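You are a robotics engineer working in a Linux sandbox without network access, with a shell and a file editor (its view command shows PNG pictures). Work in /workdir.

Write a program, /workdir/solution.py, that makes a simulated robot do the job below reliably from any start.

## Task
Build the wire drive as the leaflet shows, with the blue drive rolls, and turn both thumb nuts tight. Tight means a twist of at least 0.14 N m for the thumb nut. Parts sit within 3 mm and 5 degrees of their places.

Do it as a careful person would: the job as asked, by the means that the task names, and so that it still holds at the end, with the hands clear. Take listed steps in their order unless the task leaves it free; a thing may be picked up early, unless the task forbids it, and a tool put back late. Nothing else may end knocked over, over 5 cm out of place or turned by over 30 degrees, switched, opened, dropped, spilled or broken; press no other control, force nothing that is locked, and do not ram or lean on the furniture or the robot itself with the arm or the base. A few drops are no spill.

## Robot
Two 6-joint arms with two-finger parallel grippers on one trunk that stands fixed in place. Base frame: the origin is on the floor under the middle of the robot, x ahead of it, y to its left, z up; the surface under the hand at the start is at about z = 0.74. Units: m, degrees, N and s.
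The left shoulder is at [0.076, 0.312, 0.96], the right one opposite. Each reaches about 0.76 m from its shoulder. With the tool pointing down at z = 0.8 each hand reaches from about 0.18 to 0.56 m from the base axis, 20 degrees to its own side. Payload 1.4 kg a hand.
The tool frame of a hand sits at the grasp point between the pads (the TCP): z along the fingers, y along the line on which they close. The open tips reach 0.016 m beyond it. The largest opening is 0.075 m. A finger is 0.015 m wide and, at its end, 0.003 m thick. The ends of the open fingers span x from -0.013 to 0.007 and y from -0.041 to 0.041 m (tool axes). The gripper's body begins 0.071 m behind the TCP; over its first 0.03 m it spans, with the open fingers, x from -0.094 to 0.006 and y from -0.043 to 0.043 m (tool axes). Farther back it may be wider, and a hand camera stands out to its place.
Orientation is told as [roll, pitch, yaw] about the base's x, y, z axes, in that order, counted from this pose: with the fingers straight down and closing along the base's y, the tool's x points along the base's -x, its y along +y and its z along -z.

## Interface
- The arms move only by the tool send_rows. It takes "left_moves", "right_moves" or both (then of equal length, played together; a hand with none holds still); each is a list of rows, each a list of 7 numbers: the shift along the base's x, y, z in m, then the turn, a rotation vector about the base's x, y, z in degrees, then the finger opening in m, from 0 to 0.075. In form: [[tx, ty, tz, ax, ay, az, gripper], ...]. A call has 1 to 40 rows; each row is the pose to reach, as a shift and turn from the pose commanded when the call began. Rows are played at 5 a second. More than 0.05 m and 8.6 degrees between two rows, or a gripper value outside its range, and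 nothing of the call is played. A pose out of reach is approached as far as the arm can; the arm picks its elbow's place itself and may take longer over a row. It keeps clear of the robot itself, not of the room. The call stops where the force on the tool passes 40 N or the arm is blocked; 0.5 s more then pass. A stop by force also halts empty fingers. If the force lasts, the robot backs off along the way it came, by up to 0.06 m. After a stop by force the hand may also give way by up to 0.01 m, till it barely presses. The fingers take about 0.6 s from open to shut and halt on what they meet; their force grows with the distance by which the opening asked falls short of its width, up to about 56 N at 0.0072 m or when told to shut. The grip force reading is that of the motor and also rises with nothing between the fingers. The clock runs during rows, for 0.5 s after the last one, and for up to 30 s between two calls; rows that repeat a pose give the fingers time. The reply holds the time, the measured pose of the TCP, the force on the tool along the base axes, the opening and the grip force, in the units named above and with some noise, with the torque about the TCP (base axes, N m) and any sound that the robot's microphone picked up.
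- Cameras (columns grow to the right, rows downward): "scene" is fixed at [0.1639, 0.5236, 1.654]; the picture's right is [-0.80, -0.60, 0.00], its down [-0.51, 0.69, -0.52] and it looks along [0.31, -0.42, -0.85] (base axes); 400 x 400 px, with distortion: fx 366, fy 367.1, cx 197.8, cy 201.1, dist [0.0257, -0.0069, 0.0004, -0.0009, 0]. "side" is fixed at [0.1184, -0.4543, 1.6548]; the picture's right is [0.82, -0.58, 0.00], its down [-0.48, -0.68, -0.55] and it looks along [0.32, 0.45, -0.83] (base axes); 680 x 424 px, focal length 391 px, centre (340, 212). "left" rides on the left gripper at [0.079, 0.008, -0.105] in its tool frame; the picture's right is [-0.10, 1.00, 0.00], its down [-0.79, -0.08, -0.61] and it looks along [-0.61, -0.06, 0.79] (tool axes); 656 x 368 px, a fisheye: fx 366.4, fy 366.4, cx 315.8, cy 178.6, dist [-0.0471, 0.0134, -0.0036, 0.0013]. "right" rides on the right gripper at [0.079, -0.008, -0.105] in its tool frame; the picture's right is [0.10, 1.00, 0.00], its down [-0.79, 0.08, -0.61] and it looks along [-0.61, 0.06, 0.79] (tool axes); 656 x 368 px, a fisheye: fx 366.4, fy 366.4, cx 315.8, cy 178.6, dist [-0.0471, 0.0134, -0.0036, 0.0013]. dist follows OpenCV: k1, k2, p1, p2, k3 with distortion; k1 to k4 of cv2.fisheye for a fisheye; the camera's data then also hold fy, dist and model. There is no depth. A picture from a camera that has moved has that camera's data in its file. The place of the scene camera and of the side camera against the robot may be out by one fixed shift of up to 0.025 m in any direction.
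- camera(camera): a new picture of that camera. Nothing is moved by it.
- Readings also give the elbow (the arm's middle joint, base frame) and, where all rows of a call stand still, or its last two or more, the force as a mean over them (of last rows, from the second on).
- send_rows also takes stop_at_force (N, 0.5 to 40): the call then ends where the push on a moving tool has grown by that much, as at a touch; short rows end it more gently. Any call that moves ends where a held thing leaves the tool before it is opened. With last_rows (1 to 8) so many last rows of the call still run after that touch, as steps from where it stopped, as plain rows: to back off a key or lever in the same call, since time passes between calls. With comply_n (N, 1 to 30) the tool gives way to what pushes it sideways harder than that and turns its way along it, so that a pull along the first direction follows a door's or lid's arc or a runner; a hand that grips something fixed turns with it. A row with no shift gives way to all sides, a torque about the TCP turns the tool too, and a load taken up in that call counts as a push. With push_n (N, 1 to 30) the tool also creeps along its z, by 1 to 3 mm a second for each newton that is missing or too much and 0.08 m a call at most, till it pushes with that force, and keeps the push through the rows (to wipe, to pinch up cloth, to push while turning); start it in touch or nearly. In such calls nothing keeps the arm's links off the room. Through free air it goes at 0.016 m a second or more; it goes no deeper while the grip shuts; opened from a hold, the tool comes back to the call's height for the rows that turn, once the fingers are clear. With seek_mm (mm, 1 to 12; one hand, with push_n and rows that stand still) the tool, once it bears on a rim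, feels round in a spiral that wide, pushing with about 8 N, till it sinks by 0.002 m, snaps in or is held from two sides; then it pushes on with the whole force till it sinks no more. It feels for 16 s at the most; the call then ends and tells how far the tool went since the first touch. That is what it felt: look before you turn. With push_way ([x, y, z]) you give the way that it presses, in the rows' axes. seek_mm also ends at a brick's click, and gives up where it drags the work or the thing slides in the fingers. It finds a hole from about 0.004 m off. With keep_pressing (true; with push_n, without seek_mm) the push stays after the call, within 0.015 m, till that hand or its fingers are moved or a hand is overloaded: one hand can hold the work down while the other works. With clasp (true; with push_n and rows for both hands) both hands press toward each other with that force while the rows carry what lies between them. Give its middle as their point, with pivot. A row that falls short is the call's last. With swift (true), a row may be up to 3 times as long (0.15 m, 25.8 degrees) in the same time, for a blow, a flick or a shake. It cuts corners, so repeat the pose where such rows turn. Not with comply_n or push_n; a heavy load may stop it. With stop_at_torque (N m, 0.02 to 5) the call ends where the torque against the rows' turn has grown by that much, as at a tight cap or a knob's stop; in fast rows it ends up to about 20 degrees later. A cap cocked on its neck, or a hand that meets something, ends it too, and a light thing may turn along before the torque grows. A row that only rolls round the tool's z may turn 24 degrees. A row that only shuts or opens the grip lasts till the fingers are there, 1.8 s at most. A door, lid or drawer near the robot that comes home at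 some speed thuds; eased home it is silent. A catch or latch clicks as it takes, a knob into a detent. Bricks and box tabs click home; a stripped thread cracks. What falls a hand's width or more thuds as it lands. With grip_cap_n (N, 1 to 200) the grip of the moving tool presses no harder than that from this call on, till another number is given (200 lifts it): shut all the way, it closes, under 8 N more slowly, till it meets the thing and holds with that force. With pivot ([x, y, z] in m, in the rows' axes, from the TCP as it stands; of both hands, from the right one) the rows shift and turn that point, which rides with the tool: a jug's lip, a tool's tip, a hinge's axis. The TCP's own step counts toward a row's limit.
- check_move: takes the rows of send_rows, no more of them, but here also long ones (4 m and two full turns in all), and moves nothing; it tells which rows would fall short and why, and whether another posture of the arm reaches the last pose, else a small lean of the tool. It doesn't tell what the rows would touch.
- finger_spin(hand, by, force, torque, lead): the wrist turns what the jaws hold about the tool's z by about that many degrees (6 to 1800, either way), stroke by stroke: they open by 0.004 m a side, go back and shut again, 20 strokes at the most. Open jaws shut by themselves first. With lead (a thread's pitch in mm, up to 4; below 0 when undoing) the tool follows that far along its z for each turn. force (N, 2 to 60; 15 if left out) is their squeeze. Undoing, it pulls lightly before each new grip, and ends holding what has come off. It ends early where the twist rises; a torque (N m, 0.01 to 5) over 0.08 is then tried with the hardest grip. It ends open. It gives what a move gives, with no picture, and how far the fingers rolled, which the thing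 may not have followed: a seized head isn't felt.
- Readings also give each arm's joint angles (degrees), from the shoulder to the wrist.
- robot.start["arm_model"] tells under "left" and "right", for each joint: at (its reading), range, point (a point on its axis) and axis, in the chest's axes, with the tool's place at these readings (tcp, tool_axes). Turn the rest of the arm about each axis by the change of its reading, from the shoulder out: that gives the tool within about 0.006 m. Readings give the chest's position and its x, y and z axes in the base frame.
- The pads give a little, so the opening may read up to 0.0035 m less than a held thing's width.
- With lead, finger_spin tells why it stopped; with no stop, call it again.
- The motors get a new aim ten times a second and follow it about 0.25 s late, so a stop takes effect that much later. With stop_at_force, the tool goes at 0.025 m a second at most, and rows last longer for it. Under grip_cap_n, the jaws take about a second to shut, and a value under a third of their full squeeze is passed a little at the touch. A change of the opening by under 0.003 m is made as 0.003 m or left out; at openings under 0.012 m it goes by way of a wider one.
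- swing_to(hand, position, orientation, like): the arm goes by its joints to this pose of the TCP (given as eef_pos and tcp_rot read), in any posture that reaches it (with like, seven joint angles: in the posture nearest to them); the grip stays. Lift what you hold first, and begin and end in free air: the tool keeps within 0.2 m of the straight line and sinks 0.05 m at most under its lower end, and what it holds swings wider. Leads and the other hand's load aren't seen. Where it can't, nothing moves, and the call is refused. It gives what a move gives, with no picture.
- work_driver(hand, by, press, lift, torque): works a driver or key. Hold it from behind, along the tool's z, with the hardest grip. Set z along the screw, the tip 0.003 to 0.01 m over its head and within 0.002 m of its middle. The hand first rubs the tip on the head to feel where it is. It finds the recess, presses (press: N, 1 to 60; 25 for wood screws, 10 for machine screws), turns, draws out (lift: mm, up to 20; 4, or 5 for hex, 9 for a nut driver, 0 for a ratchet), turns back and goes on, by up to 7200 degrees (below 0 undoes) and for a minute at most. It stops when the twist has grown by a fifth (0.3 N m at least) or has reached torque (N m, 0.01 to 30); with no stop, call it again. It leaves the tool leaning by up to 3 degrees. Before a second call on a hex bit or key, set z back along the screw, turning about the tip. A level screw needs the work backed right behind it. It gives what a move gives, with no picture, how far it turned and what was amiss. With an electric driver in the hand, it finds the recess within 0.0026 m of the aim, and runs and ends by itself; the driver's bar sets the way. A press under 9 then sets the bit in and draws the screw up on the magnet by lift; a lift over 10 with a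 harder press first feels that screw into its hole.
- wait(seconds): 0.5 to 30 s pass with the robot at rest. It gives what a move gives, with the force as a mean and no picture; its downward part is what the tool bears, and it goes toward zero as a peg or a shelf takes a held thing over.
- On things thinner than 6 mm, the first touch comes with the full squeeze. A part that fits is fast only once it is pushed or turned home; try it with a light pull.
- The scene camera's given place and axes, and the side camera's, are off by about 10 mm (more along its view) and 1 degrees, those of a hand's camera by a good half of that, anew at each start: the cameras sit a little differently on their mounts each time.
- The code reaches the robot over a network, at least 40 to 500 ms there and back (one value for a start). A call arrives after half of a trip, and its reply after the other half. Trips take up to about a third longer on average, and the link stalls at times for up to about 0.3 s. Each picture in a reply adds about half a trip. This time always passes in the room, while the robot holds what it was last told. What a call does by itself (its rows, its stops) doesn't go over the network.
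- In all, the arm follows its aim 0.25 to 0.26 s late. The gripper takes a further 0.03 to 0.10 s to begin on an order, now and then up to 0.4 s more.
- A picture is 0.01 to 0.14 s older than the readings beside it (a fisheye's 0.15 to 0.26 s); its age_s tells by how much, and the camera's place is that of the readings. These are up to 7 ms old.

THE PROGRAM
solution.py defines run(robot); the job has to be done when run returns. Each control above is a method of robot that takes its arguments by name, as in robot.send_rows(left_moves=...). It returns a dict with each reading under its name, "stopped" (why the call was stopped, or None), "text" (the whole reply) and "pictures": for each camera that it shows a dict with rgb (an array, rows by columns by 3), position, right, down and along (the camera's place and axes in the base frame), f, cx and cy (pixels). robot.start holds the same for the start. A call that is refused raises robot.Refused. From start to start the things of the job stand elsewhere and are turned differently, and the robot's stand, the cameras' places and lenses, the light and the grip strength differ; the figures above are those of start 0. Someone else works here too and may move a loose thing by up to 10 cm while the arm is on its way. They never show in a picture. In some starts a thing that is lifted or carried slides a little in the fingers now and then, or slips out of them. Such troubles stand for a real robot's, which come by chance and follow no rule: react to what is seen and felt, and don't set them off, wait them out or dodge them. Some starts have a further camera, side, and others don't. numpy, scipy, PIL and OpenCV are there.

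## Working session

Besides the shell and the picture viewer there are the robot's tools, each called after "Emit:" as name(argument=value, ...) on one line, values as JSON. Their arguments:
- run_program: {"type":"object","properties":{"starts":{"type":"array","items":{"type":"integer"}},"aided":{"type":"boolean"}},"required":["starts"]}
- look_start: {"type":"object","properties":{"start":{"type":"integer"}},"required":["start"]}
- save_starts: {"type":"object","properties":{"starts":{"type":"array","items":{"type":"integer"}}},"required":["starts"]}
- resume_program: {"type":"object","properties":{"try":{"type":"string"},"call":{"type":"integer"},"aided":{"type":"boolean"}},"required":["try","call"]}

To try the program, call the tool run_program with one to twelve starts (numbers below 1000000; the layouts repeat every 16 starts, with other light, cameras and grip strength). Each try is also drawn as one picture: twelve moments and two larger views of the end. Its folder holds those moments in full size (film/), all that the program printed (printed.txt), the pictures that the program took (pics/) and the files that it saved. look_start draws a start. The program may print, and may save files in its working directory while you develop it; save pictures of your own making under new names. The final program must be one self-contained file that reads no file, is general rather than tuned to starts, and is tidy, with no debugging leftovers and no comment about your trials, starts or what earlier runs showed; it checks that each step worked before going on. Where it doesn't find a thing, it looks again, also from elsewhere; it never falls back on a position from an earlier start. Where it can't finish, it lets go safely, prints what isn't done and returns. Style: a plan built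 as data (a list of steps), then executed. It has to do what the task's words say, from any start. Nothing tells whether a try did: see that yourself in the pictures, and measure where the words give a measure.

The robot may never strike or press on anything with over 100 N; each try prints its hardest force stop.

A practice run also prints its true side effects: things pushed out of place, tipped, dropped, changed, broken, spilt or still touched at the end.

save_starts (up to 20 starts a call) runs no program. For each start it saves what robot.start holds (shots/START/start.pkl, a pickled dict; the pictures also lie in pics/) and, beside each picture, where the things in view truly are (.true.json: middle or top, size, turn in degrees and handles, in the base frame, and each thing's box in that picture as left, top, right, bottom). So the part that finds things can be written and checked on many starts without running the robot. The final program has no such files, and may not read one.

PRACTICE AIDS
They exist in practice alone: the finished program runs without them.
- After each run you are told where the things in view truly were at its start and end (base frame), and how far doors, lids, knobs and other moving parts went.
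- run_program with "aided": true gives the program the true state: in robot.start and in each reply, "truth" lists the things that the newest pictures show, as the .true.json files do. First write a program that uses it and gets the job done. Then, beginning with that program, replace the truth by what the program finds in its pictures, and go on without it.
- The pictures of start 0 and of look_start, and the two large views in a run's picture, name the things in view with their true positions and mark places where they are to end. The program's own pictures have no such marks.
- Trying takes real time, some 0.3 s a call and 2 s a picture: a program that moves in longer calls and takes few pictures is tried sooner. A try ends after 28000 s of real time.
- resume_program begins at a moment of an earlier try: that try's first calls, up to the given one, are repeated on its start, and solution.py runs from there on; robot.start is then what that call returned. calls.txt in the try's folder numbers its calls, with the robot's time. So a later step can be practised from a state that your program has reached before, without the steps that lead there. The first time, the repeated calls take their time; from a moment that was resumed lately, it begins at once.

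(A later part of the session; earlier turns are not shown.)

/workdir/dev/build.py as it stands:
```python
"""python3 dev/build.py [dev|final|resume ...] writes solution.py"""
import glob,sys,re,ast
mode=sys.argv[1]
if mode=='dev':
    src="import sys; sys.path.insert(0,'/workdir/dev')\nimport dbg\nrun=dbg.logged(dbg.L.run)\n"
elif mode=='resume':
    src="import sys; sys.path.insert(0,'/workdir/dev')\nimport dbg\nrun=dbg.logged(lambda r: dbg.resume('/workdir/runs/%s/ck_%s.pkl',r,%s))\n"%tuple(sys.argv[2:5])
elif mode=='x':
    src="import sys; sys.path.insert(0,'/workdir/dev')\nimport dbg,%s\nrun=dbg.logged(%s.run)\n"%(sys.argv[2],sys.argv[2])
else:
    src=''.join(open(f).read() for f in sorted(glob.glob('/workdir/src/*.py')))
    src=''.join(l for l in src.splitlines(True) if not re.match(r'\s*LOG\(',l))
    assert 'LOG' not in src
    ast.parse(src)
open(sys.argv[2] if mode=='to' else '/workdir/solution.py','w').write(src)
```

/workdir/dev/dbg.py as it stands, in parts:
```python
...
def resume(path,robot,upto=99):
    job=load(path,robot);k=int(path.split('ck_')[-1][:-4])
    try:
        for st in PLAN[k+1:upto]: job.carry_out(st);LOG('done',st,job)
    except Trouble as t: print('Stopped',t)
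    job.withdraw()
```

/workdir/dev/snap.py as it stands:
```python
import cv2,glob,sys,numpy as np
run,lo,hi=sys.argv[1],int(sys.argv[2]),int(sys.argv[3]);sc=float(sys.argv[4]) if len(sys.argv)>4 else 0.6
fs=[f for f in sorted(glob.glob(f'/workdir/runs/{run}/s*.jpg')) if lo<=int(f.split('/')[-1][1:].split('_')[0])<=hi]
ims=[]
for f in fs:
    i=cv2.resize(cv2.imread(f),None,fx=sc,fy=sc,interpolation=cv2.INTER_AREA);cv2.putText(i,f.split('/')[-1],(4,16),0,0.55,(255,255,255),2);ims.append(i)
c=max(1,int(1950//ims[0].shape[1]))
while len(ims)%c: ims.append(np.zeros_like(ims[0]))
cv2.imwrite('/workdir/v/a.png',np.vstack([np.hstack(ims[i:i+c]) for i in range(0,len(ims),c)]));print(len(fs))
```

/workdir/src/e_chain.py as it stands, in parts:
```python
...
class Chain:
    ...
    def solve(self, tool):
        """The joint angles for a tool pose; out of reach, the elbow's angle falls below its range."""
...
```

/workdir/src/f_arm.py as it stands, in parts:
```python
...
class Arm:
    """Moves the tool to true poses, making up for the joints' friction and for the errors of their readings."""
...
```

View /workdir/v/a.png

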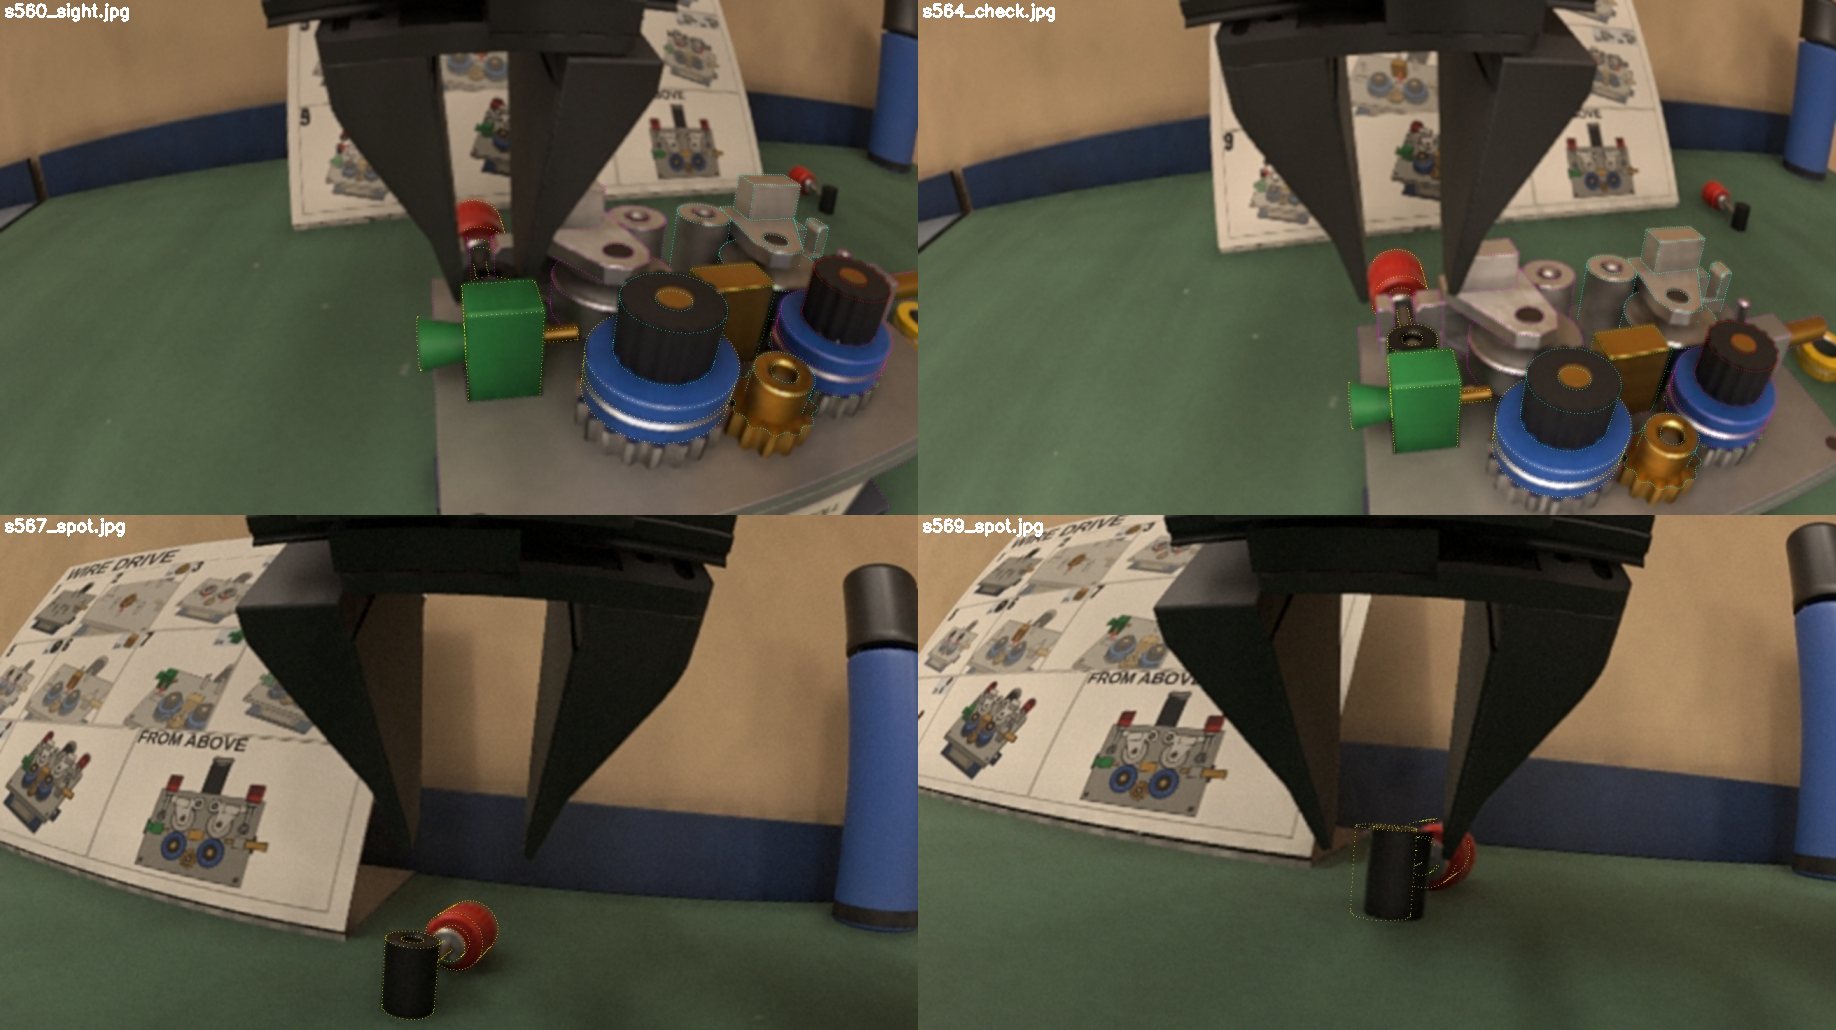

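```bash
cd /workdir; cat runs/030_start61/out.txt | cut -c1-200 | sed -n '/DONE 4/,/DONE 5/p' | head -70; cat runs/030_start54/out.txt | cut -c1-200 | sed -n '/DONE 10/,$p' | head -40; head -c 900 shots/32/pics/000_scene.true.json
```

```text
[185 441s] DONE 4 fit right blue roll real 679 cpu 58
[185 441s] WAY left thumb nut [ 614. -146.] right 2.30 tilt 32 closing 15 3.5 
[188 453s] confirm thumb nut 1.00 0.59 [14. 18.]
[188 453s] confirm tensioner 0.96 0.54 [ 4. 18.]
start left thumb nut: something has been moved
[192 460s] found thumb nut 0.70 [ 611.64 -131.91  739.28] -0.20
[192 460s] found tensioner 0.46 [540.83 -62.67 737.23] -80.85
[192 460s] WAY left thumb nut [ 331. -253.] right 2.31 tilt 24 closing 15 3.5 
[194 468s] confirm yellow drive roll 1.00 0.69 [-8.  6.]
[194 468s] confirm thumb nut 1.00 0.69 [2. 8.]
[194 468s] spot thumb nut 30 0.50 [ 3.49  9.14 -2.26  1.93 -0.12  1.74]
[196 473s] spot thumb nut 0 0.48 [ 0.48 -2.89 -0.3   0.08  0.19 -0.  ]
[196 473s] at grasp [ 1.17  3.43 -0.34]
[198 477s] spot thumb nut 0 0.45 [ 0.2   1.21  0.22  0.07  0.18 -0.  ]
[198 477s] at grasp [-1.68 -0.36 -1.15]
[199 478s] closed 24.60 26
[201 483s] sight 0.50 [-0.19  0.07  0.01  0.09  0.67 -0.  ] slid 0.51 plate [ 0.14 -0.31 -0.19]
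[203 486s] sight 0.48 [ 0.2   0.08 -0.1   0.01 -0.02 -0.  ] slid 0.50 plate [-0.5   0.93 -1.1 ]
[204 489s] felt from [-3.48 -0.65 13.74]
[205 494s] felt to 0 7.80 [-2.87  0.32  7.16]
[207 498s] sight 0.46 [-0.17 -0.15  0.41  0.06 -1.03  0.  ] slid 0.46 plate [-0.76 -0.57 -2.35]
[207 498s] pulled 10.81
[209 502s] sight 0.44 [ 0.08  0.02  0.02  0.1  -0.32  0.  ] slid 0.46 plate [0.06 0.49 0.14]
[210 506s] felt from [-10.03   0.16   3.15]
[211 511s] felt to 0 7.80 [-8.67  1.22 -4.68]
[213 515s] sight 0.47 [-0.22 -0.1   0.13 -0.08  0.21  0.  ] slid 0.48 plate [-1.12  1.18 -0.75]
[213 515s] pulled 34.67
[215 519s] sight 0.41 [-0.05 -0.03  0.26  0.27 -0.76  0.  ] slid 0.47 SLID [ 0.94  0.26 -0.03  1.   -4.17  0.  ] plate [ 1.83 -1.46  1.74]
[216 523s] felt from [-22.86   1.25   9.52]
[217 528s] felt to 1 7.80 [-12.73   1.06   5.6 ]
[219 532s] sight 0.43 [-0.07 -0.02  0.17  0.04 -0.15  0.  ] slid 0.43 plate [-0.8  -0.86 -0.5 ]
[219 532s] pulled 23.39
[221 536s] sight 0.46 [ 0.16  0.07 -0.11 -0.02 -0.1  -0.  ] slid 0.47 plate [-0.77  0.07 -0.56]
[222 539s] felt from [-22.82  -0.74  12.04]
[223 544s] felt to -1 7.80 [-13.75  -0.96   6.72]
[225 549s] sight 0.40 [-0.15 -0.06  0.16  0.01 -0.02  0.  ] slid 0.40 plate [-1.66  3.12 -4.56]
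[225 549s] pulled 10.93
[227 553s] sight 0.47 [ 0.14  0.01 -0.11  0.03 -0.13 -0.  ] slid 0.48 plate [-1.53  0.29  1.03]
[228 556s] felt from [-25.65  -0.83   7.88]
[229 562s] felt to 0 7.80 [-13.93   0.44   6.97]
[231 566s] sight 0.34 [ 0.15  0.05  0.22  0.08 -0.65  0.  ] slid 0.42 SLID [ 1.32  0.39 -0.32  0.8  -4.04  0.  ] plate [-2.43  0.48 -2.23]
[231 566s] pulled 25.65
[233 570s] sight 0.46 [-0.06 -0.08  0.11 -0.15 -0.11  0.  ] slid 0.46 plate [-0.27  0.59 -0.08]
[234 573s] felt from [-45.44   1.13   6.67]
[235 578s] felt to 2 7.80 [-38.63   1.93 -11.21]
[237 582s] sight 0.44 [-0.09  0.01  0.08  0.04  0.01  0.  ] slid 0.44 plate [ 0.81 -0.58 -0.19]
[237 582s] pulled 16.63
[239 586s] sight 0.47 [ 0.03  0.   -0.05 -0.07  0.05  0.  ] slid 0.47 plate [-1.62 -0.33 -1.5 ]
[240 589s] felt from [-38.97  -2.17  17.39]
[241 595s] felt to -2 7.80 [-36.31  -2.52  -0.05]
[243 599s] sight 0.44 [-0.18 -0.03  0.11  0.1  -0.17  0.  ] slid 0.45 plate [-0.13 -1.42  0.49]
[243 599s] pulled 12.75
start left thumb nut: the thread did not take the left thumb nut
[245 604s] sight 0.40 [ 0.09 -0.08  0.19  0.17 -0.98 -0.  ] slid 0.45 SLID [ 0.98  0.17 -0.06  0.85 -4.09 -0.01] plate [-0.32  0.72  1.03]
[247 611s] lower [ 1.57  0.63  4.08  0.26 -0.45  0.07]
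[250 616s] WAY left thumb nut [380.  29.] left 1.08 tilt 16 closing 270 3.5 
[253 629s] confirm thumb nut 1.00 0.81 [-8.  0.]
[253 629s] spot thumb nut 30 0.53 [-5.51  5.64 -0.18  1.38  1.2  -1.24]
[255 634s] spot thumb nut 0 0.47 [ 2.07  0.03  0.55  0.04  0.01 -0.  ]
[255 634s] at grasp [-0.8  -1.86  0.16]
[256 635s] closed 24.40 26
[258 640s] sight 0.46 [-0.13 -0.23  0.2   0.35  0.08 -0.  ] slid 0.47 plate [-1.76  1.6  -0.63]
[260 642s] sight 0.44 [ 0.02  0.23  0.26 -0.24 -0.01  0.  ] slid 0.44 plate [-1.76  1.53 -0.56]
[261 646s] felt from [-1.46 -0.77 15.84]
[262 651s] felt to 0 7.80 [ 0.21 -0.39  8.33]
[264 655s] sight 0.43 [ 0.03  0.1  -0.08  0.15 -0.06  0.  ] slid 0.44 plate [-0.01  1.06  0.35]
[264 655s] pulled 8.13
[267 660s] DONE 5 start left thumb nut real 1036 cpu 80
[339 814s] DONE 10 fit inlet guide real 1214 cpu 70
[339 814s] WAY left pressure arm [653. 380.] left 1.56 tilt 32 closing 90 30.0 
[341 819s] confirm left pressure arm 0.75 0.54 [-2.  0.]
[341 819s] spot left pressure arm 30 0.57 [ 0.71 -4.7  -0.01 -0.72 -0.14 -0.4 ]
[343 824s] spot left pressure arm 0 0.52 [ 1.57  0.85  0.52 -0.03 -0.2  -0.17]
[343 824s] at grasp [-0.03  2.13 -2.01]
[345 828s] spot left pressure arm 0 0.53 [ 0.32  0.1   0.09  0.08 -0.28  0.04]
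[345 828s] at grasp [-1.44  1.1  -0.03]
[346 830s] closed 23.20 23.70
[348 835s] sight 0.51 [ 0.7   0.27  0.48  0.3  -0.66  0.07] slid 0.51 plate [1.63 0.97 1.31]
[350 838s] sight 0.51 [-0.03 -0.05  0.01 -0.04  0.    0.  ] slid 0.52 plate [1.52 0.93 0.85]
[351 843s] felt from [-13.68   3.14  21.66]
[352 848s] felt to 0 28.90 [-12.71   4.42  16.42]
[353 852s] lower [-9.87 -5.29 10.24 -0.57  1.59 -0.14]
[354 855s] lower [-12.09  -2.61  10.26  -0.13   2.29  -0.58]
[355 855s] sight 0.22 [-0.47 -2.58  0.19 -2.42  0.68 -0.04] slid 0.46 SLID [-0.2  -5.98  0.65 -9.82  0.04 -0.29] plate [ 2.53  0.37 -0.13]
[355 855s] pushed [-13.32  -8.05  12.06  -9.82   2.52  -0.64]
[356 862s] lower [-8.49 15.97  0.24  2.91  0.28  1.9 ]
[357 862s] sight 0.28 [ 0.08 -2.23  0.14 -2.37  0.16 -0.04] slid 0.44 SLID [ 0.18 -3.34  0.44 -5.91 -0.23 -0.08] plate [ 0.7 -1.1  0.2]
[357 862s] pushed [-6.48 14.02  0.04 -3.11 -0.11  1.95]
[361 868s] INSPECT left pressure arm 0.18 [ 0.19  0.05  0.28  1.23 -0.64 -0.79]
fit left pressure arm: the left pressure arm is not on the plate
fit left pressure arm: a left pressure arm was not found
fit left pressure arm: a left pressure arm was not found
fit left pressure arm: a left pressure arm was not found
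fit left pressure arm: a left pressure arm was not found
fit left pressure arm: a left pressure arm was not found
fit left pressure arm: a left pressure arm was not found
Stopped: gave up after 7 tries
Not done: fit left pressure arm, fit right pressure arm, fit left tensioner, fit right tensioner
{"time_s": 0.0, "things": [{"name": "small gear", "centre": [0.492, 0.259, 0.749], "size": [0.025, 0.025, 0.018], "yaw": -71.0, "tilt": 0, "foot_top_z": [0.74, 0.758], "box": [171, 172, 181, 182]}, {"name": "large gear", "centre": [0.382, 0.245, 0.75], "size": [0.04, 0.04, 0.02], "yaw": -94.0, "tilt": 0, "foot_top_z": [0.74, 0.76], "box": [129, 186, 146, 200]}, {"name": "drive roll", "centre": [0.382, -0.064, 0.746], "size": [0.04, 0.04, 0.012], "yaw": -88.0, "tilt": 0, "foot_top_z": [0.74, 0.752], "box": [168, 285, 187, 304]}, {"name": "left-hand pressure arm", "centre": [0.602, 0.403, 0.761], "size": [0.076, 0.056, 0.042], "yaw": -100.0, "tilt": 0, "foot_top_z": [0.74, 0.782], "box": [186, 118, 208, 141]}, {"name": "tensioner", "centre": [0.645, -0.115, 0.752], "size": [0.023, 0.075, 0.024], "yaw": -62.0, "tilt": 0, "foot_top_z": [0.74, 0.764], "box": [286, 259, 311, 289]}, {"name": "l
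```

```bash
cd /workdir; ls runs/030_start61 | head -20; sed -n 200,240p runs/030_start61/calls.txt | cut -c1-250; python3 dev/snap.py 030_start61 203 237 0.37
```

```text
calls.txt
ck_0.pkl
ck_1.pkl
ck_10.pkl
ck_11.pkl
ck_12.pkl
ck_13.pkl
ck_2.pkl
ck_3.pkl
ck_4.pkl
ck_5.pkl
ck_6.pkl
ck_7.pkl
ck_8.pkl
ck_9.pkl
film
film.png
out.txt
pics
printed.txt
200 483.2 s send_rows
201 483.3 s camera
202 485.5 s send_rows
203 485.5 s camera
204 489.0 s send_rows
205 493.9 s send_rows
206 498.4 s send_rows
207 498.5 s camera
208 502.4 s send_rows
209 502.4 s camera
210 505.7 s send_rows
211 510.7 s send_rows
212 515.0 s send_rows
213 515.1 s camera
214 519.0 s send_rows
215 519.1 s camera
216 523.0 s send_rows
217 528.0 s send_rows
218 532.4 s send_rows
219 532.4 s camera
220 536.2 s send_rows
221 536.2 s camera
222 539.4 s send_rows
223 544.4 s send_rows
224 549.0 s send_rows
225 549.0 s camera
226 552.6 s send_rows
227 552.7 s camera
228 556.4 s send_rows
229 561.6 s send_rows
230 566.0 s send_rows
231 566.0 s camera
232 569.5 s send_rows
233 569.7 s camera
234 572.9 s send_rows
235 577.9 s send_rows
236 582.3 s send_rows
237 582.4 s camera
238 586.1 s send_rows
239 586.1 s camera
240 589.4 s send_rows
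12
```

View /workdir/v/a.png

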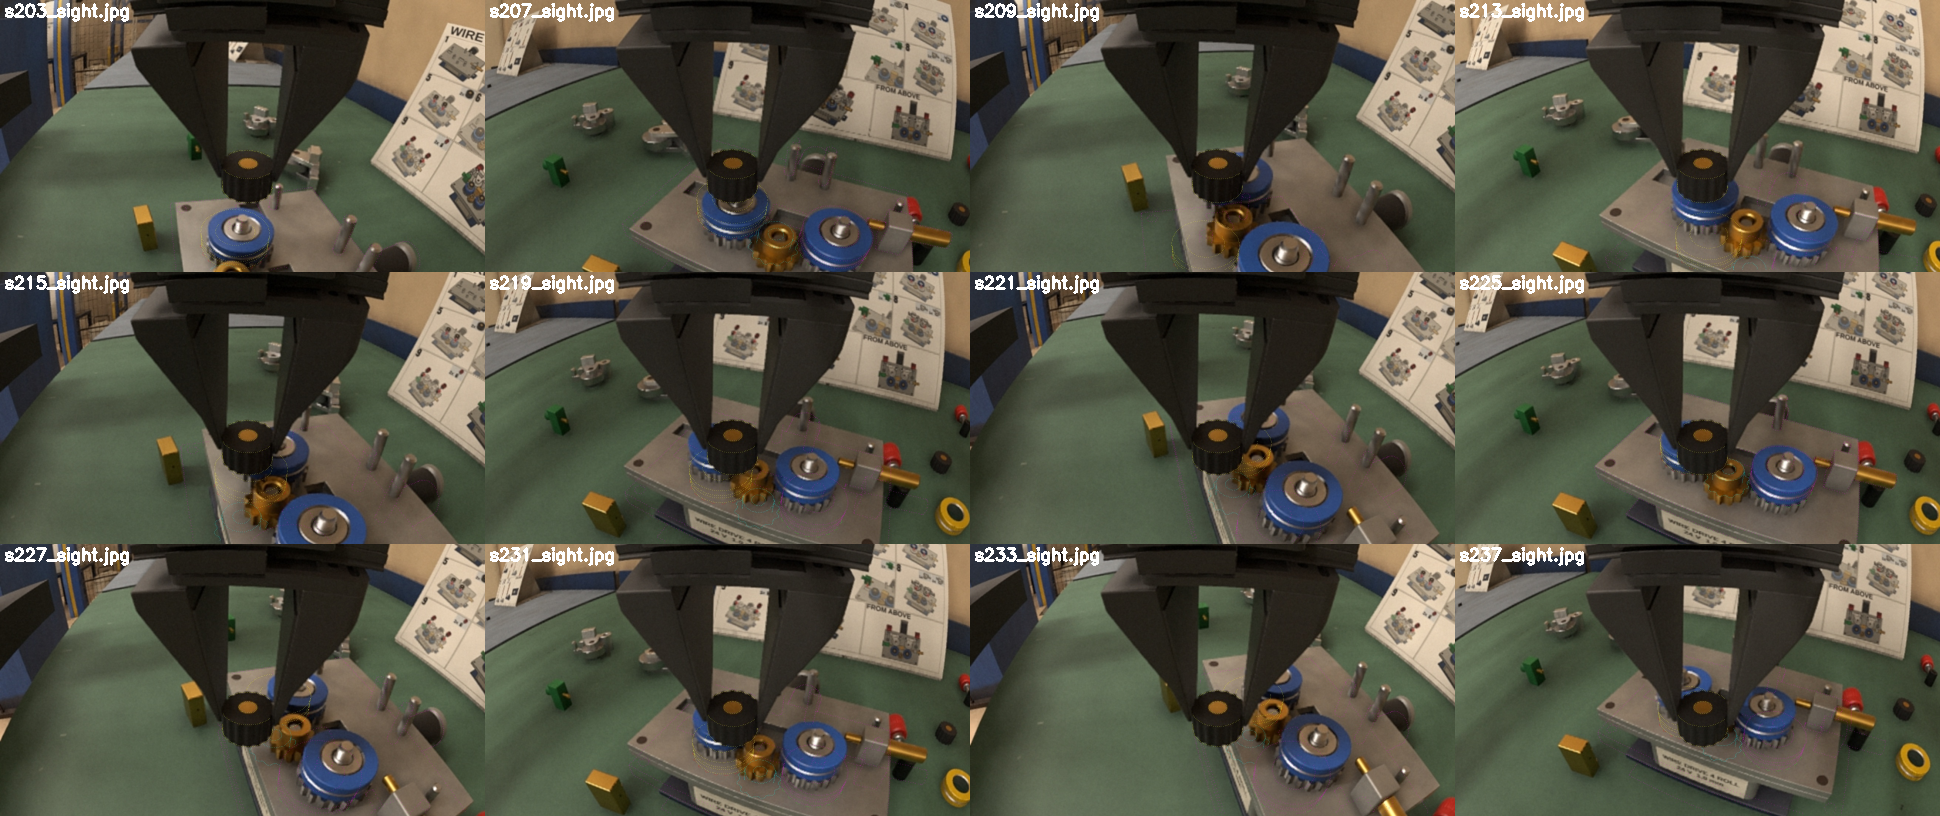

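```bash
cd /workdir; cat > dev/x5.py <<'EOF'
from dbg import *
_play=Arm.play
def play(s,tools,*a,**k):
    ok=_play(s,tools,*a,**k)
    print('    play',CALLS[0],len(tools),'cmd',s.chain.solve(s.command),'miss',s.chain.solve(s.command)-s.chain.solve(s.read),'joints',s.reply[s.side+'_joint angles'],'sag',s.sag,'F',s.reply[s.side+'_contact_force'])
    if CALLS[0]>222: raise SystemError
    return ok
Arm.play=play
def run(robot): resume('/workdir/runs/030_start61/ck_4.pkl',robot,6)
EOF
python3 dev/build.py x x5
```

```text
(no output)
```

Emit:
resume_program(try="030_start61", call=185)

```text
start 61: the program ran to its end; ended at 539 s after 38 calls; force stops 0; side effects: none; picture: runs/032_start61/film.png
truly, at the start (base frame, m): small gear middle [0.348, 0.1, 0.749], turned -65.0 degrees; large gear middle [0.392, 0.266, 0.75], turned -116.0 degrees; drive roll middle [0.393, -0.082, 0.746], turned -59.0 degrees; left-hand pressure arm middle [0.59, 0.384, 0.761], turned -55.0 degrees; tensioner middle [0.573, -0.065, 0.752], turned -81.0 degrees; large gear middle [0.485, 0.405, 0.75], turned -87.0 degrees; drive roll middle [0.549, -0.303, 0.746], turned -101.0 degrees; right-hand pressure arm middle [0.606, 0.237, 0.761], turned -119.0 degrees; tensioner middle [0.754, -0.217, 0.752], turned -99.0 degrees; middle wire guide middle [0.416, 0.145, 0.757], turned -77.0 degrees; inlet guide middle [0.478, 0.304, 0.757], turned -83.0 degrees; thumb nut middle [0.621, -0.138, 0.747], turned -77.0 degrees; thumb nut middle [0.338, -0.249, 0.747], turned -77.0 degrees; drive roll middle [0.463, -0.215, 0.746], turned -90.0 degrees; drive roll middle [0.538, -0.14, 0.746], turned -90.0 degrees
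truly, at the end (base frame, m): small gear middle [0.47, 0.05, 0.799], turned -45.0 degrees; large gear middle [0.483, 0.081, 0.8], turned 179.0 degrees; drive roll middle [0.482, 0.081, 0.804], turned -93.0 degrees; left-hand pressure arm middle [0.59, 0.384, 0.761], turned -55.0 degrees; tensioner middle [0.573, -0.065, 0.752], turned -81.0 degrees; large gear middle [0.483, 0.019, 0.8], turned -126.0 degrees; drive roll middle [0.483, 0.02, 0.804], turned -57.0 degrees; right-hand pressure arm middle [0.606, 0.237, 0.761], turned -119.0 degrees; tensioner middle [0.754, -0.217, 0.752], turned -99.0 degrees; middle wire guide middle [0.416, 0.145, 0.757], turned -77.0 degrees; inlet guide middle [0.478, 0.304, 0.757], turned -83.0 degrees; thumb nut middle [0.621, -0.138, 0.747], turned -77.0 degrees; thumb nut middle [0.401, 0.122, 0.753], turned 99.0 degrees; drive roll middle [0.538, -0.14, 0.746], turned -90.0 degrees; drive roll middle [0.463, -0.215, 0.746], turned -90.0 degrees; leaflet middle [0.857, 0.046, 0.873], turned -86.0 degrees
```

```bash
cd /workdir; cut -c1-260 runs/032_start61/out.txt | sed -n '/closed/,$p' | head -60
```

```text
[199 478s] closed 24.60 26
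    play 200 24 cmd [ 39.55  73.39  17.11  71.94  78.57 -23.93] miss [ 0.21 -2.75  0.85 -1.96 -0.48 -0.52] joints [39.3, 76.0, 0.0, 16.6, 73.7, 79.1, -23.4] sag [-0.04 -0.07 -0.12  0.32 -0.19  0.03] F [0.5, 1.2, -1.3]
[201 483s] sight 0.51 [-0.11  0.06  0.2   0.08  0.7  -0.  ] slid 0.52 plate [ 0.45 -0.47  0.72]
    play 202 6 cmd [ 39.6   69.39  27.03  65.35  78.65 -24.01] miss [ 0.19 -3.2   5.16 -2.98 -0.41 -0.37] joints [39.4, 72.9, 0.0, 21.1, 68.8, 79.1, -23.7] sag [-0.04 -0.07 -0.12  0.32 -0.19  0.03] F [2.0, 1.2, 0.3]
[203 485s] sight 0.53 [ 0.04  0.03 -0.02  0.03  0.01  0.  ] slid 0.54 plate [-0.4   1.88 -1.99]
    play 204 11 cmd [ 39.36  70.03  26.77  65.15  78.26 -23.94] miss [ 0.04 -0.12 -0.53  0.16 -0.16  0.03] joints [39.3, 70.0, 0.0, 27.5, 64.9, 78.4, -24.0] sag [-0.04 -0.07 -0.12  0.32 -0.19  0.03] F [-0.9, -1.1, -0.1]
[204 489s] felt from [-4.4  -0.66 11.12]
    play 205 22 cmd [ 39.43  70.33  29.9   61.53  78.28 -23.9 ] miss [ 0.07  1.43 -0.7  -1.64  0.18 -0.2 ] joints [39.3, 68.8, 0.0, 30.8, 63.0, 78.1, -23.7] sag [-0.01 -0.08 -0.24  0.27 -0.18  0.03] F [-2.6, -2.0, 2.0]
[205 494s] felt to 0 7.80 [-6.84  0.97  7.33]
    play 206 19 cmd [42.   70.51 24.96 64.93 99.51 24.52] miss [-0.21 -2.48  3.49 -2.42  0.59 -0.19] joints [42.2, 72.5, 0.0, 22.3, 66.9, 99.0, 24.7] sag [-0.01 -0.08 -0.24  0.27 -0.18  0.03] F [1.9, 2.3, 0.2]
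[207 498s] sight 0.42 [-0.09 -0.05  0.03 -0.   -0.48  0.  ] slid 0.43 plate [-1.03  3.67 -6.32]
[207 498s] pulled 15.08
    play 208 12 cmd [ 39.24  73.33  20.11  70.79  77.98 -24.45] miss [-0.21  0.87 -2.15  1.24 -0.56 -0.43] joints [39.4, 72.1, 0.0, 23.0, 69.1, 78.6, -24.0] sag [-0.01 -0.08 -0.24  0.27 -0.18  0.03] F [-1.8, -0.3, 0.7]
[209 502s] sight 0.40 [-0.28 -0.21  0.49  0.2  -1.16  0.  ] slid 0.43 plate [ 1.17 -0.92 -0.73]
    play 210 11 cmd [ 39.73  73.85  18.48  70.81  78.94 -24.21] miss [-0.06  1.66 -3.8   2.19 -0.04 -0.03] joints [39.8, 72.2, 0.0, 22.3, 68.6, 79.0, -24.1] sag [-0.01 -0.08 -0.24  0.27 -0.18  0.03] F [-1.2, -1.0, -0.2]
[210 505s] felt from [-2.63  0.98 13.79]
    play 211 22 cmd [ 39.77  72.91  24.28  65.94  78.95 -24.17] miss [-0.03  1.3  -0.32  0.16  0.01 -0.17] joints [39.8, 71.7, 0.0, 24.4, 65.9, 78.9, -24.1] sag [-0.01 -0.08 -0.24  0.27 -0.18  0.03] F [1.9, 1.5, 3.4]
[211 510s] felt to 0 7.80 [2.46 1.15 9.66]
    play 212 19 cmd [41.81 74.84 15.79 70.97 98.65 24.31] miss [-0.22  0.62 -0.89  0.8   0.12 -0.13] joints [42.0, 74.4, 0.0, 16.3, 70.4, 98.5, 24.4] sag [-0.01 -0.08 -0.24  0.27 -0.18  0.03] F [-0.8, 1.3, -0.7]
[213 514s] sight 0.41 [ 0.31  0.17 -0.16 -0.09  0.32 -0.  ] slid 0.43 plate [-1.24  2.83  0.4 ]
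[213 514s] pulled 19.60
    play 214 12 cmd [ 39.61  73.4   18.7   70.79  78.91 -24.13] miss [-0.03  1.46  1.71  0.61 -0.53 -0.37] joints [39.6, 72.3, 0.0, 16.2, 70.6, 79.4, -23.8] sag [-0.01 -0.08 -0.24  0.27 -0.18  0.03] F [-1.0, -0.6, 4.6]
[215 519s] sight 0.37 [-0.01  0.    0.08  0.21 -0.63  0.  ] slid 0.43 SLID [ 1.1   0.38 -0.44  0.8  -2.76  0.  ] plate [-1.75  0.13 -0.16]
    play 216 12 cmd [ 40.34  73.44  18.6   73.13  80.53 -23.68] miss [-0.01  0.4   0.65 -0.33 -0.05  0.02] joints [40.4, 73.2, 0.0, 17.7, 73.6, 80.6, -23.8] sag [-0.01 -0.08 -0.24  0.27 -0.18  0.03] F [-1.6, -1.5, 0.2]
[216 522s] felt from [-12.46   1.59  22.46]
    play 217 22 cmd [ 40.39  75.05  19.64  70.59  80.58 -23.64] miss [ 0.01  3.57 -4.43  4.24 -0.03  0.16] joints [40.4, 71.7, 0.0, 23.5, 66.7, 80.6, -23.8] sag [-0.01  0.04 -0.12  0.15 -0.14  0.02] F [-0.7, -0.7, 2.8]
[217 527s] felt to 1 7.80 [ 0.4   1.16 11.66]
    play 218 19 cmd [41.71 72.78 19.59 71.79 97.97 24.86] miss [-0.08 -0.14 -1.87  0.87  0.15 -0.21] joints [41.8, 72.7, 0.0, 21.8, 70.8, 97.9, 25.1] sag [-0.01  0.04 -0.12  0.15 -0.14  0.02] F [0.3, 0.2, -0.5]
[219 532s] sight 0.43 [-0.4  -0.16  0.4   0.03 -0.14  0.  ] slid 0.43 plate [ 0.04 -1.21  2.1 ]
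[219 532s] pulled 5.60
    play 220 3 cmd [41.77 73.02 21.19 71.15 97.67 25.1 ] miss [-0.11  0.61 -0.87  0.54 -0.17 -0.04] joints [41.9, 72.6, 0.0, 21.7, 70.8, 97.8, 25.1] sag [-0.01  0.04 -0.12  0.15 -0.14  0.02] F [1.8, 1.4, -1.1]
    play 221 1 cmd [41.77 73.09 21.05 71.23 97.67 25.1 ] miss [-0.07 -0.78  0.81 -0.64 -0.18 -0.11] joints [41.8, 73.8, 0.0, 20.4, 71.8, 97.8, 25.1] sag [-0.01  0.04 -0.12  0.15 -0.14  0.02] F [1.9, 0.6, -0.8]
    play 222 9 cmd [41.69 71.19 16.   78.18 97.64 25.02] miss [-0.02  0.58 -3.81  1.97 -0.17 -0.04] joints [41.7, 70.8, 0.0, 19.4, 76.4, 97.8, 25.0] sag [-0.01  0.04 -0.12  0.15 -0.14  0.02] F [0.4, 0.2, -0.1]
[222 537s] DONE 5 start left thumb nut real 595 cpu 11
    play 223 5 cmd [-40.31   9.07  92.59  77.79  90.    -2.34] miss [ 0.19  0.14  0.34 -0.13 -0.16  0.17] joints [-40.5, 8.8, 0.0, 92.3, 77.9, 90.2, -2.5] sag [-0.01  0.   -0.24  0.04 -0.06 -0.06] F [0.2, -0.7, 0.2]
Traceback (most recent call last):
  File "/workdir/dev/dbg.py", line 53, in run
    try: f(Counting(robot))
         ~^^^^^^^^^^^^^^^^^
  File "/workdir/dev/x5.py", line 9, in run
    def run(robot): resume('/workdir/runs/030_start61/ck_4.pkl',robot,6)
                    ~~~~~~^^^^^^^^^^^^^^^^^^^^^^^^^^^^^^^^^^^^^^^^^^^^^^
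  File "/workdir/dev/dbg.py", line 61, in resume
    job.withdraw()
    ~~~~~~~~~~~~^^
  File "/workdir/src/l_job.py", line 318, in withdraw
    action()
    ~~~~~~^^
  File "/workdir/src/h_bench.py", line 93, in move
    arm.go(*corners, goal, opening=opening, step=40.0 if load is None else 24.0)
    ~~~~~~^^^^^^^^^^^^^^^^^^^^^^^^^^^^^^^^^^^^^^^^^^^^^^^^^^^^^^^^^^^^^^^^^^^^^^
  File "/workdir/src/f_arm.py", line 168, in go
    self.follow(self.way(*goals, step=step) + [goals[-1]] * 4, opening=opening)
    ~~~~~~~~~~~^^^^^^^^^^^^^^^^^^^^^^^^^^^^^^^^^^^^^^^^^^^^^^^^^^^^^^^^^^^^^^^^
  File "/workdir/src/f_arm.py", line 164, in follow
    if not self.play(tools, shakes, opening):
           ~~~~~~~~~^^^^^^^^^^^^^^^^^^^^^^^^
  File "/workdir/dev/x5.py", line 6, in play
    if CALLS[0]>222: raise SystemError
                     ^^^^^^^^^^^^^^^^^
```

```bash
cd /workdir; for f in runs/0{27,28,29,30}*/out.txt; do awk -v f=$f '/WAY/{w=$4" "$5" "$6} /SLID/{s=$0; sub(/plate.*/,"",s); gsub(/\[[-0-9. ]*\] slid/,"slid",s); split(f,a,"start"); print substr(a[2],1,2), w, s}' $f; done | sort -k3,3 -k2,2 | cut -c1-150 | head -120; cat dev/t_way.py
```

```text
53 small gear [333. [53 131s] sight 0.41 slid 0.47 SLID [ 1.13 -1.67 -1.33 -1.45 -1.08  1.1 ] 
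57 small gear [352. [52 126s] sight 0.39 slid 0.45 SLID [ 2.27 -1.29 -1.95 -0.77 -1.45  1.  ] 
49 inlet guide [486. [332 872s] sight 0.48 slid 0.56 SLID [ 1.2  -0.2   2.96 -0.09 -6.2  -0.  ] 
53 inlet guide [564. [323 841s] sight 0.41 slid 0.48 SLID [ 1.4  -0.2   0.02  0.   -3.19  0.03] 
55 inlet guide [422. [406 1030s] sight 0.42 slid 0.52 SLID [ 0.51  0.08  3.06  0.15 -4.21 -0.05] 
55 inlet guide [424. [450 1155s] sight 0.45 slid 0.50 SLID [ 0.65 -0.11  1.5  -0.04 -3.66 -0.01] 
61 inlet guide [425. [466 1135s] sight 0.45 slid 0.55 SLID [ 0.62  0.31  1.41  0.24 -3.49 -0.17] 
61 inlet guide [478. [431 1046s] sight 0.50 slid 0.55 SLID [ 0.41 -0.05  3.02 -0.19 -5.27 -0.1 ] 
48 middle guide [463. [323 729s] sight 0.43 slid 0.55 SLID [-1.97 -0.01  0.92  0.03 -1.15 -0.  ] 
49 middle guide [525. [321 849s] sight 0.62 slid 0.73 SLID [ 2.76  0.24 -1.29  0.06  0.81 -0.01] 
50 middle guide [546. [300 717s] sight 0.52 slid 0.57 SLID [-0.52 -0.3   0.13 -0.2  -1.    0.07] 
51 middle guide [458. [322 775s] sight 0.57 slid 0.63 SLID [-0.68 -0.62  0.23 -0.52  1.16 -0.09] 
51 middle guide [458. [328 788s] sight 0.69 slid 0.76 SLID [ 6.74  0.06 -3.46 -0.05 -1.72 -0.  ] 
52 middle guide [456. [304 722s] sight 0.52 slid 0.57 SLID [ 0.3  -0.25  0.63 -0.09  1.83  0.01] 
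53 middle guide [506. [306 805s] sight 0.50 slid 0.58 SLID [ 0.18 -0.1   0.15  0.09 -1.28  0.03] 
54 middle guide [496. [312 760s] sight 0.56 slid 0.63 SLID [ 3.91 -0.04 -2.03  0.08 -0.61  0.01] 
55 middle guide [525. [349 879s] sight 0.45 slid 0.52 SLID [ 0.76  0.05 -0.3   0.22 -0.53  0.01] 
57 middle guide [381. [331 823s] sight 0.58 slid 0.63 SLID [-0.61 -0.05  0.78 -0.09 -0.65  0.02] 
72 middle guide [ [328 894s] sight 0.53 slid 0.60 SLID [ 3.55 -0.35  2.2   0.07  2.51 -0.12] 
55 right large gear [90 224s] sight 0.31 slid 0.37 SLID [ 0.79 -0.56 -0.41 -0.88 -1.35 -0.3 ] 
51 left pressure arm [365 867s] sight 0.24 slid 0.40 SLID [  0.05  -9.08   1.4  -13.44   0.18   0.08] 
54 left pressure arm [355 855s] sight 0.22 slid 0.46 SLID [-0.2  -5.98  0.65 -9.82  0.04 -0.29] 
54 left pressure arm [357 862s] sight 0.28 slid 0.44 SLID [ 0.18 -3.34  0.44 -5.91 -0.23 -0.08] 
55 left pressure arm [478 1226s] sight 0.22 slid 0.46 SLID [ -0.01  -7.34   0.88 -11.26  -0.18  -0.07] 
49 left tensioner [394. [447 1194s] sight 0.37 slid 0.48 SLID [-0.14 -0.67 -0.13 -3.59  0.2  -0.65] 
61 left tensioner [358. [560 1376s] sight 0.34 slid 0.42 SLID [ 0.02 -0.93 -4.31  4.33  0.    0.34] 
61 left thumb nut [215 519s] sight 0.41 slid 0.47 SLID [ 0.94  0.26 -0.03  1.   -4.17  0.  ] 
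61 left thumb nut [231 566s] sight 0.34 slid 0.42 SLID [ 1.32  0.39 -0.32  0.8  -4.04  0.  ] 
61 left thumb nut [245 604s] sight 0.40 slid 0.45 SLID [ 0.98  0.17 -0.06  0.85 -4.09 -0.01] 
52 right thumb nut [226 528s] sight 0.32 slid 0.42 SLID [ 1.95  0.02 -0.42 -0.03 -6.08 -0.01] 
from t_plan import *
def leaflet_of(s):
    for k in (s%16,s%16+32):
        for f in glob.glob(f'/workdir/shots/{k}/pics/*.true.json'):
            for t in json.load(open(f))['things']:
                if t['name']=='leaflet':
                    T=pose(np.array(t['centre'])*1000,turn('z',t['yaw']))@shift(0,-96+7,0);T[2,3]=740;return T
def things_of(s):
    out={}
    for k in (s%16,s%16+32):
        for t in truth_of(k): out.setdefault(tuple(t.place[:2,3].round()),t)
    P=plate_of(s)
    for t in out.values():
        if t.kind in(BLUE_ROLL,YELLOW_ROLL): t.kind=YELLOW_ROLL if min(norm(apply(P,(x,y,-50))-t.place[:3,3]) for x,y in ((265,-40),(190,35)))<3 else BLUE_ROLL
    return list(out.values())
if __name__=='__main__':
  for s in map(int,sys.argv[1:]):
    d=startpkl(s);B=Bench([Arm(None,n,d) for n in ('left','right')]);B.plate=plate_of(s);B.loose=things_of(s);B.leaflet=leaflet_of(s)
    B.bare=apply(B.plate,[(x,y,TABLE) for x in range(-280,281,40) for y in range(-160,161,40)])
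    print('---',s,len(B.loose))
    for k,seat in SEATS:
        t0=time.time()
        for relay in (True,False):
            w=best_way(B,[t for t in B.loose if t.kind is k],B.plate@seat,relay)
            if w is None: print(k.name,'NONE',[t.place[:2,3] for t in B.loose if t.kind is k]);break
            if (w.cost>3.5 or not w.final or not relay) and k in (LARGE_GEAR,NUT,TENSIONER) or w.cost>5.5: print(k.name,w.thing.place[:2,3].round(),w.arm.side,round(w.cost,1),'tilt',w.grip.tilt,w.grip.closing,w.grip.floor,w.arm.angles(w.thing.place@w.grip.tool).round(),w.arm.angles(w.end@w.grip.tool).round(),'' if w.final else 'RELAY %s'%w.end[:2,3].round(),round(time.time()-t0,1))
            if w.final: B.loose.remove(w.thing);break
            w.thing.place=w.end
        B.fitted[len(B.fitted)]=Thing(k,seat)
```

```bash
cd /workdir; python3 - <<'EOF'
import cv2,numpy as np
fs=['030_start49/s332_sight.jpg','030_start55/s406_sight.jpg','030_start61/s431_sight.jpg','030_start51/s328_sight.jpg','030_start54/s312_sight.jpg','030_start72/s328_sight.jpg']
ims=[cv2.resize(cv2.imread('runs/'+f)[300:640,500:860],None,fx=1.7,fy=1.7,interpolation=cv2.INTER_CUBIC) for f in fs]
cv2.imwrite('v/a.png',np.vstack([np.hstack(ims[:3]),np.hstack(ims[3:])]))
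EOF
```

```text
(no output)
```

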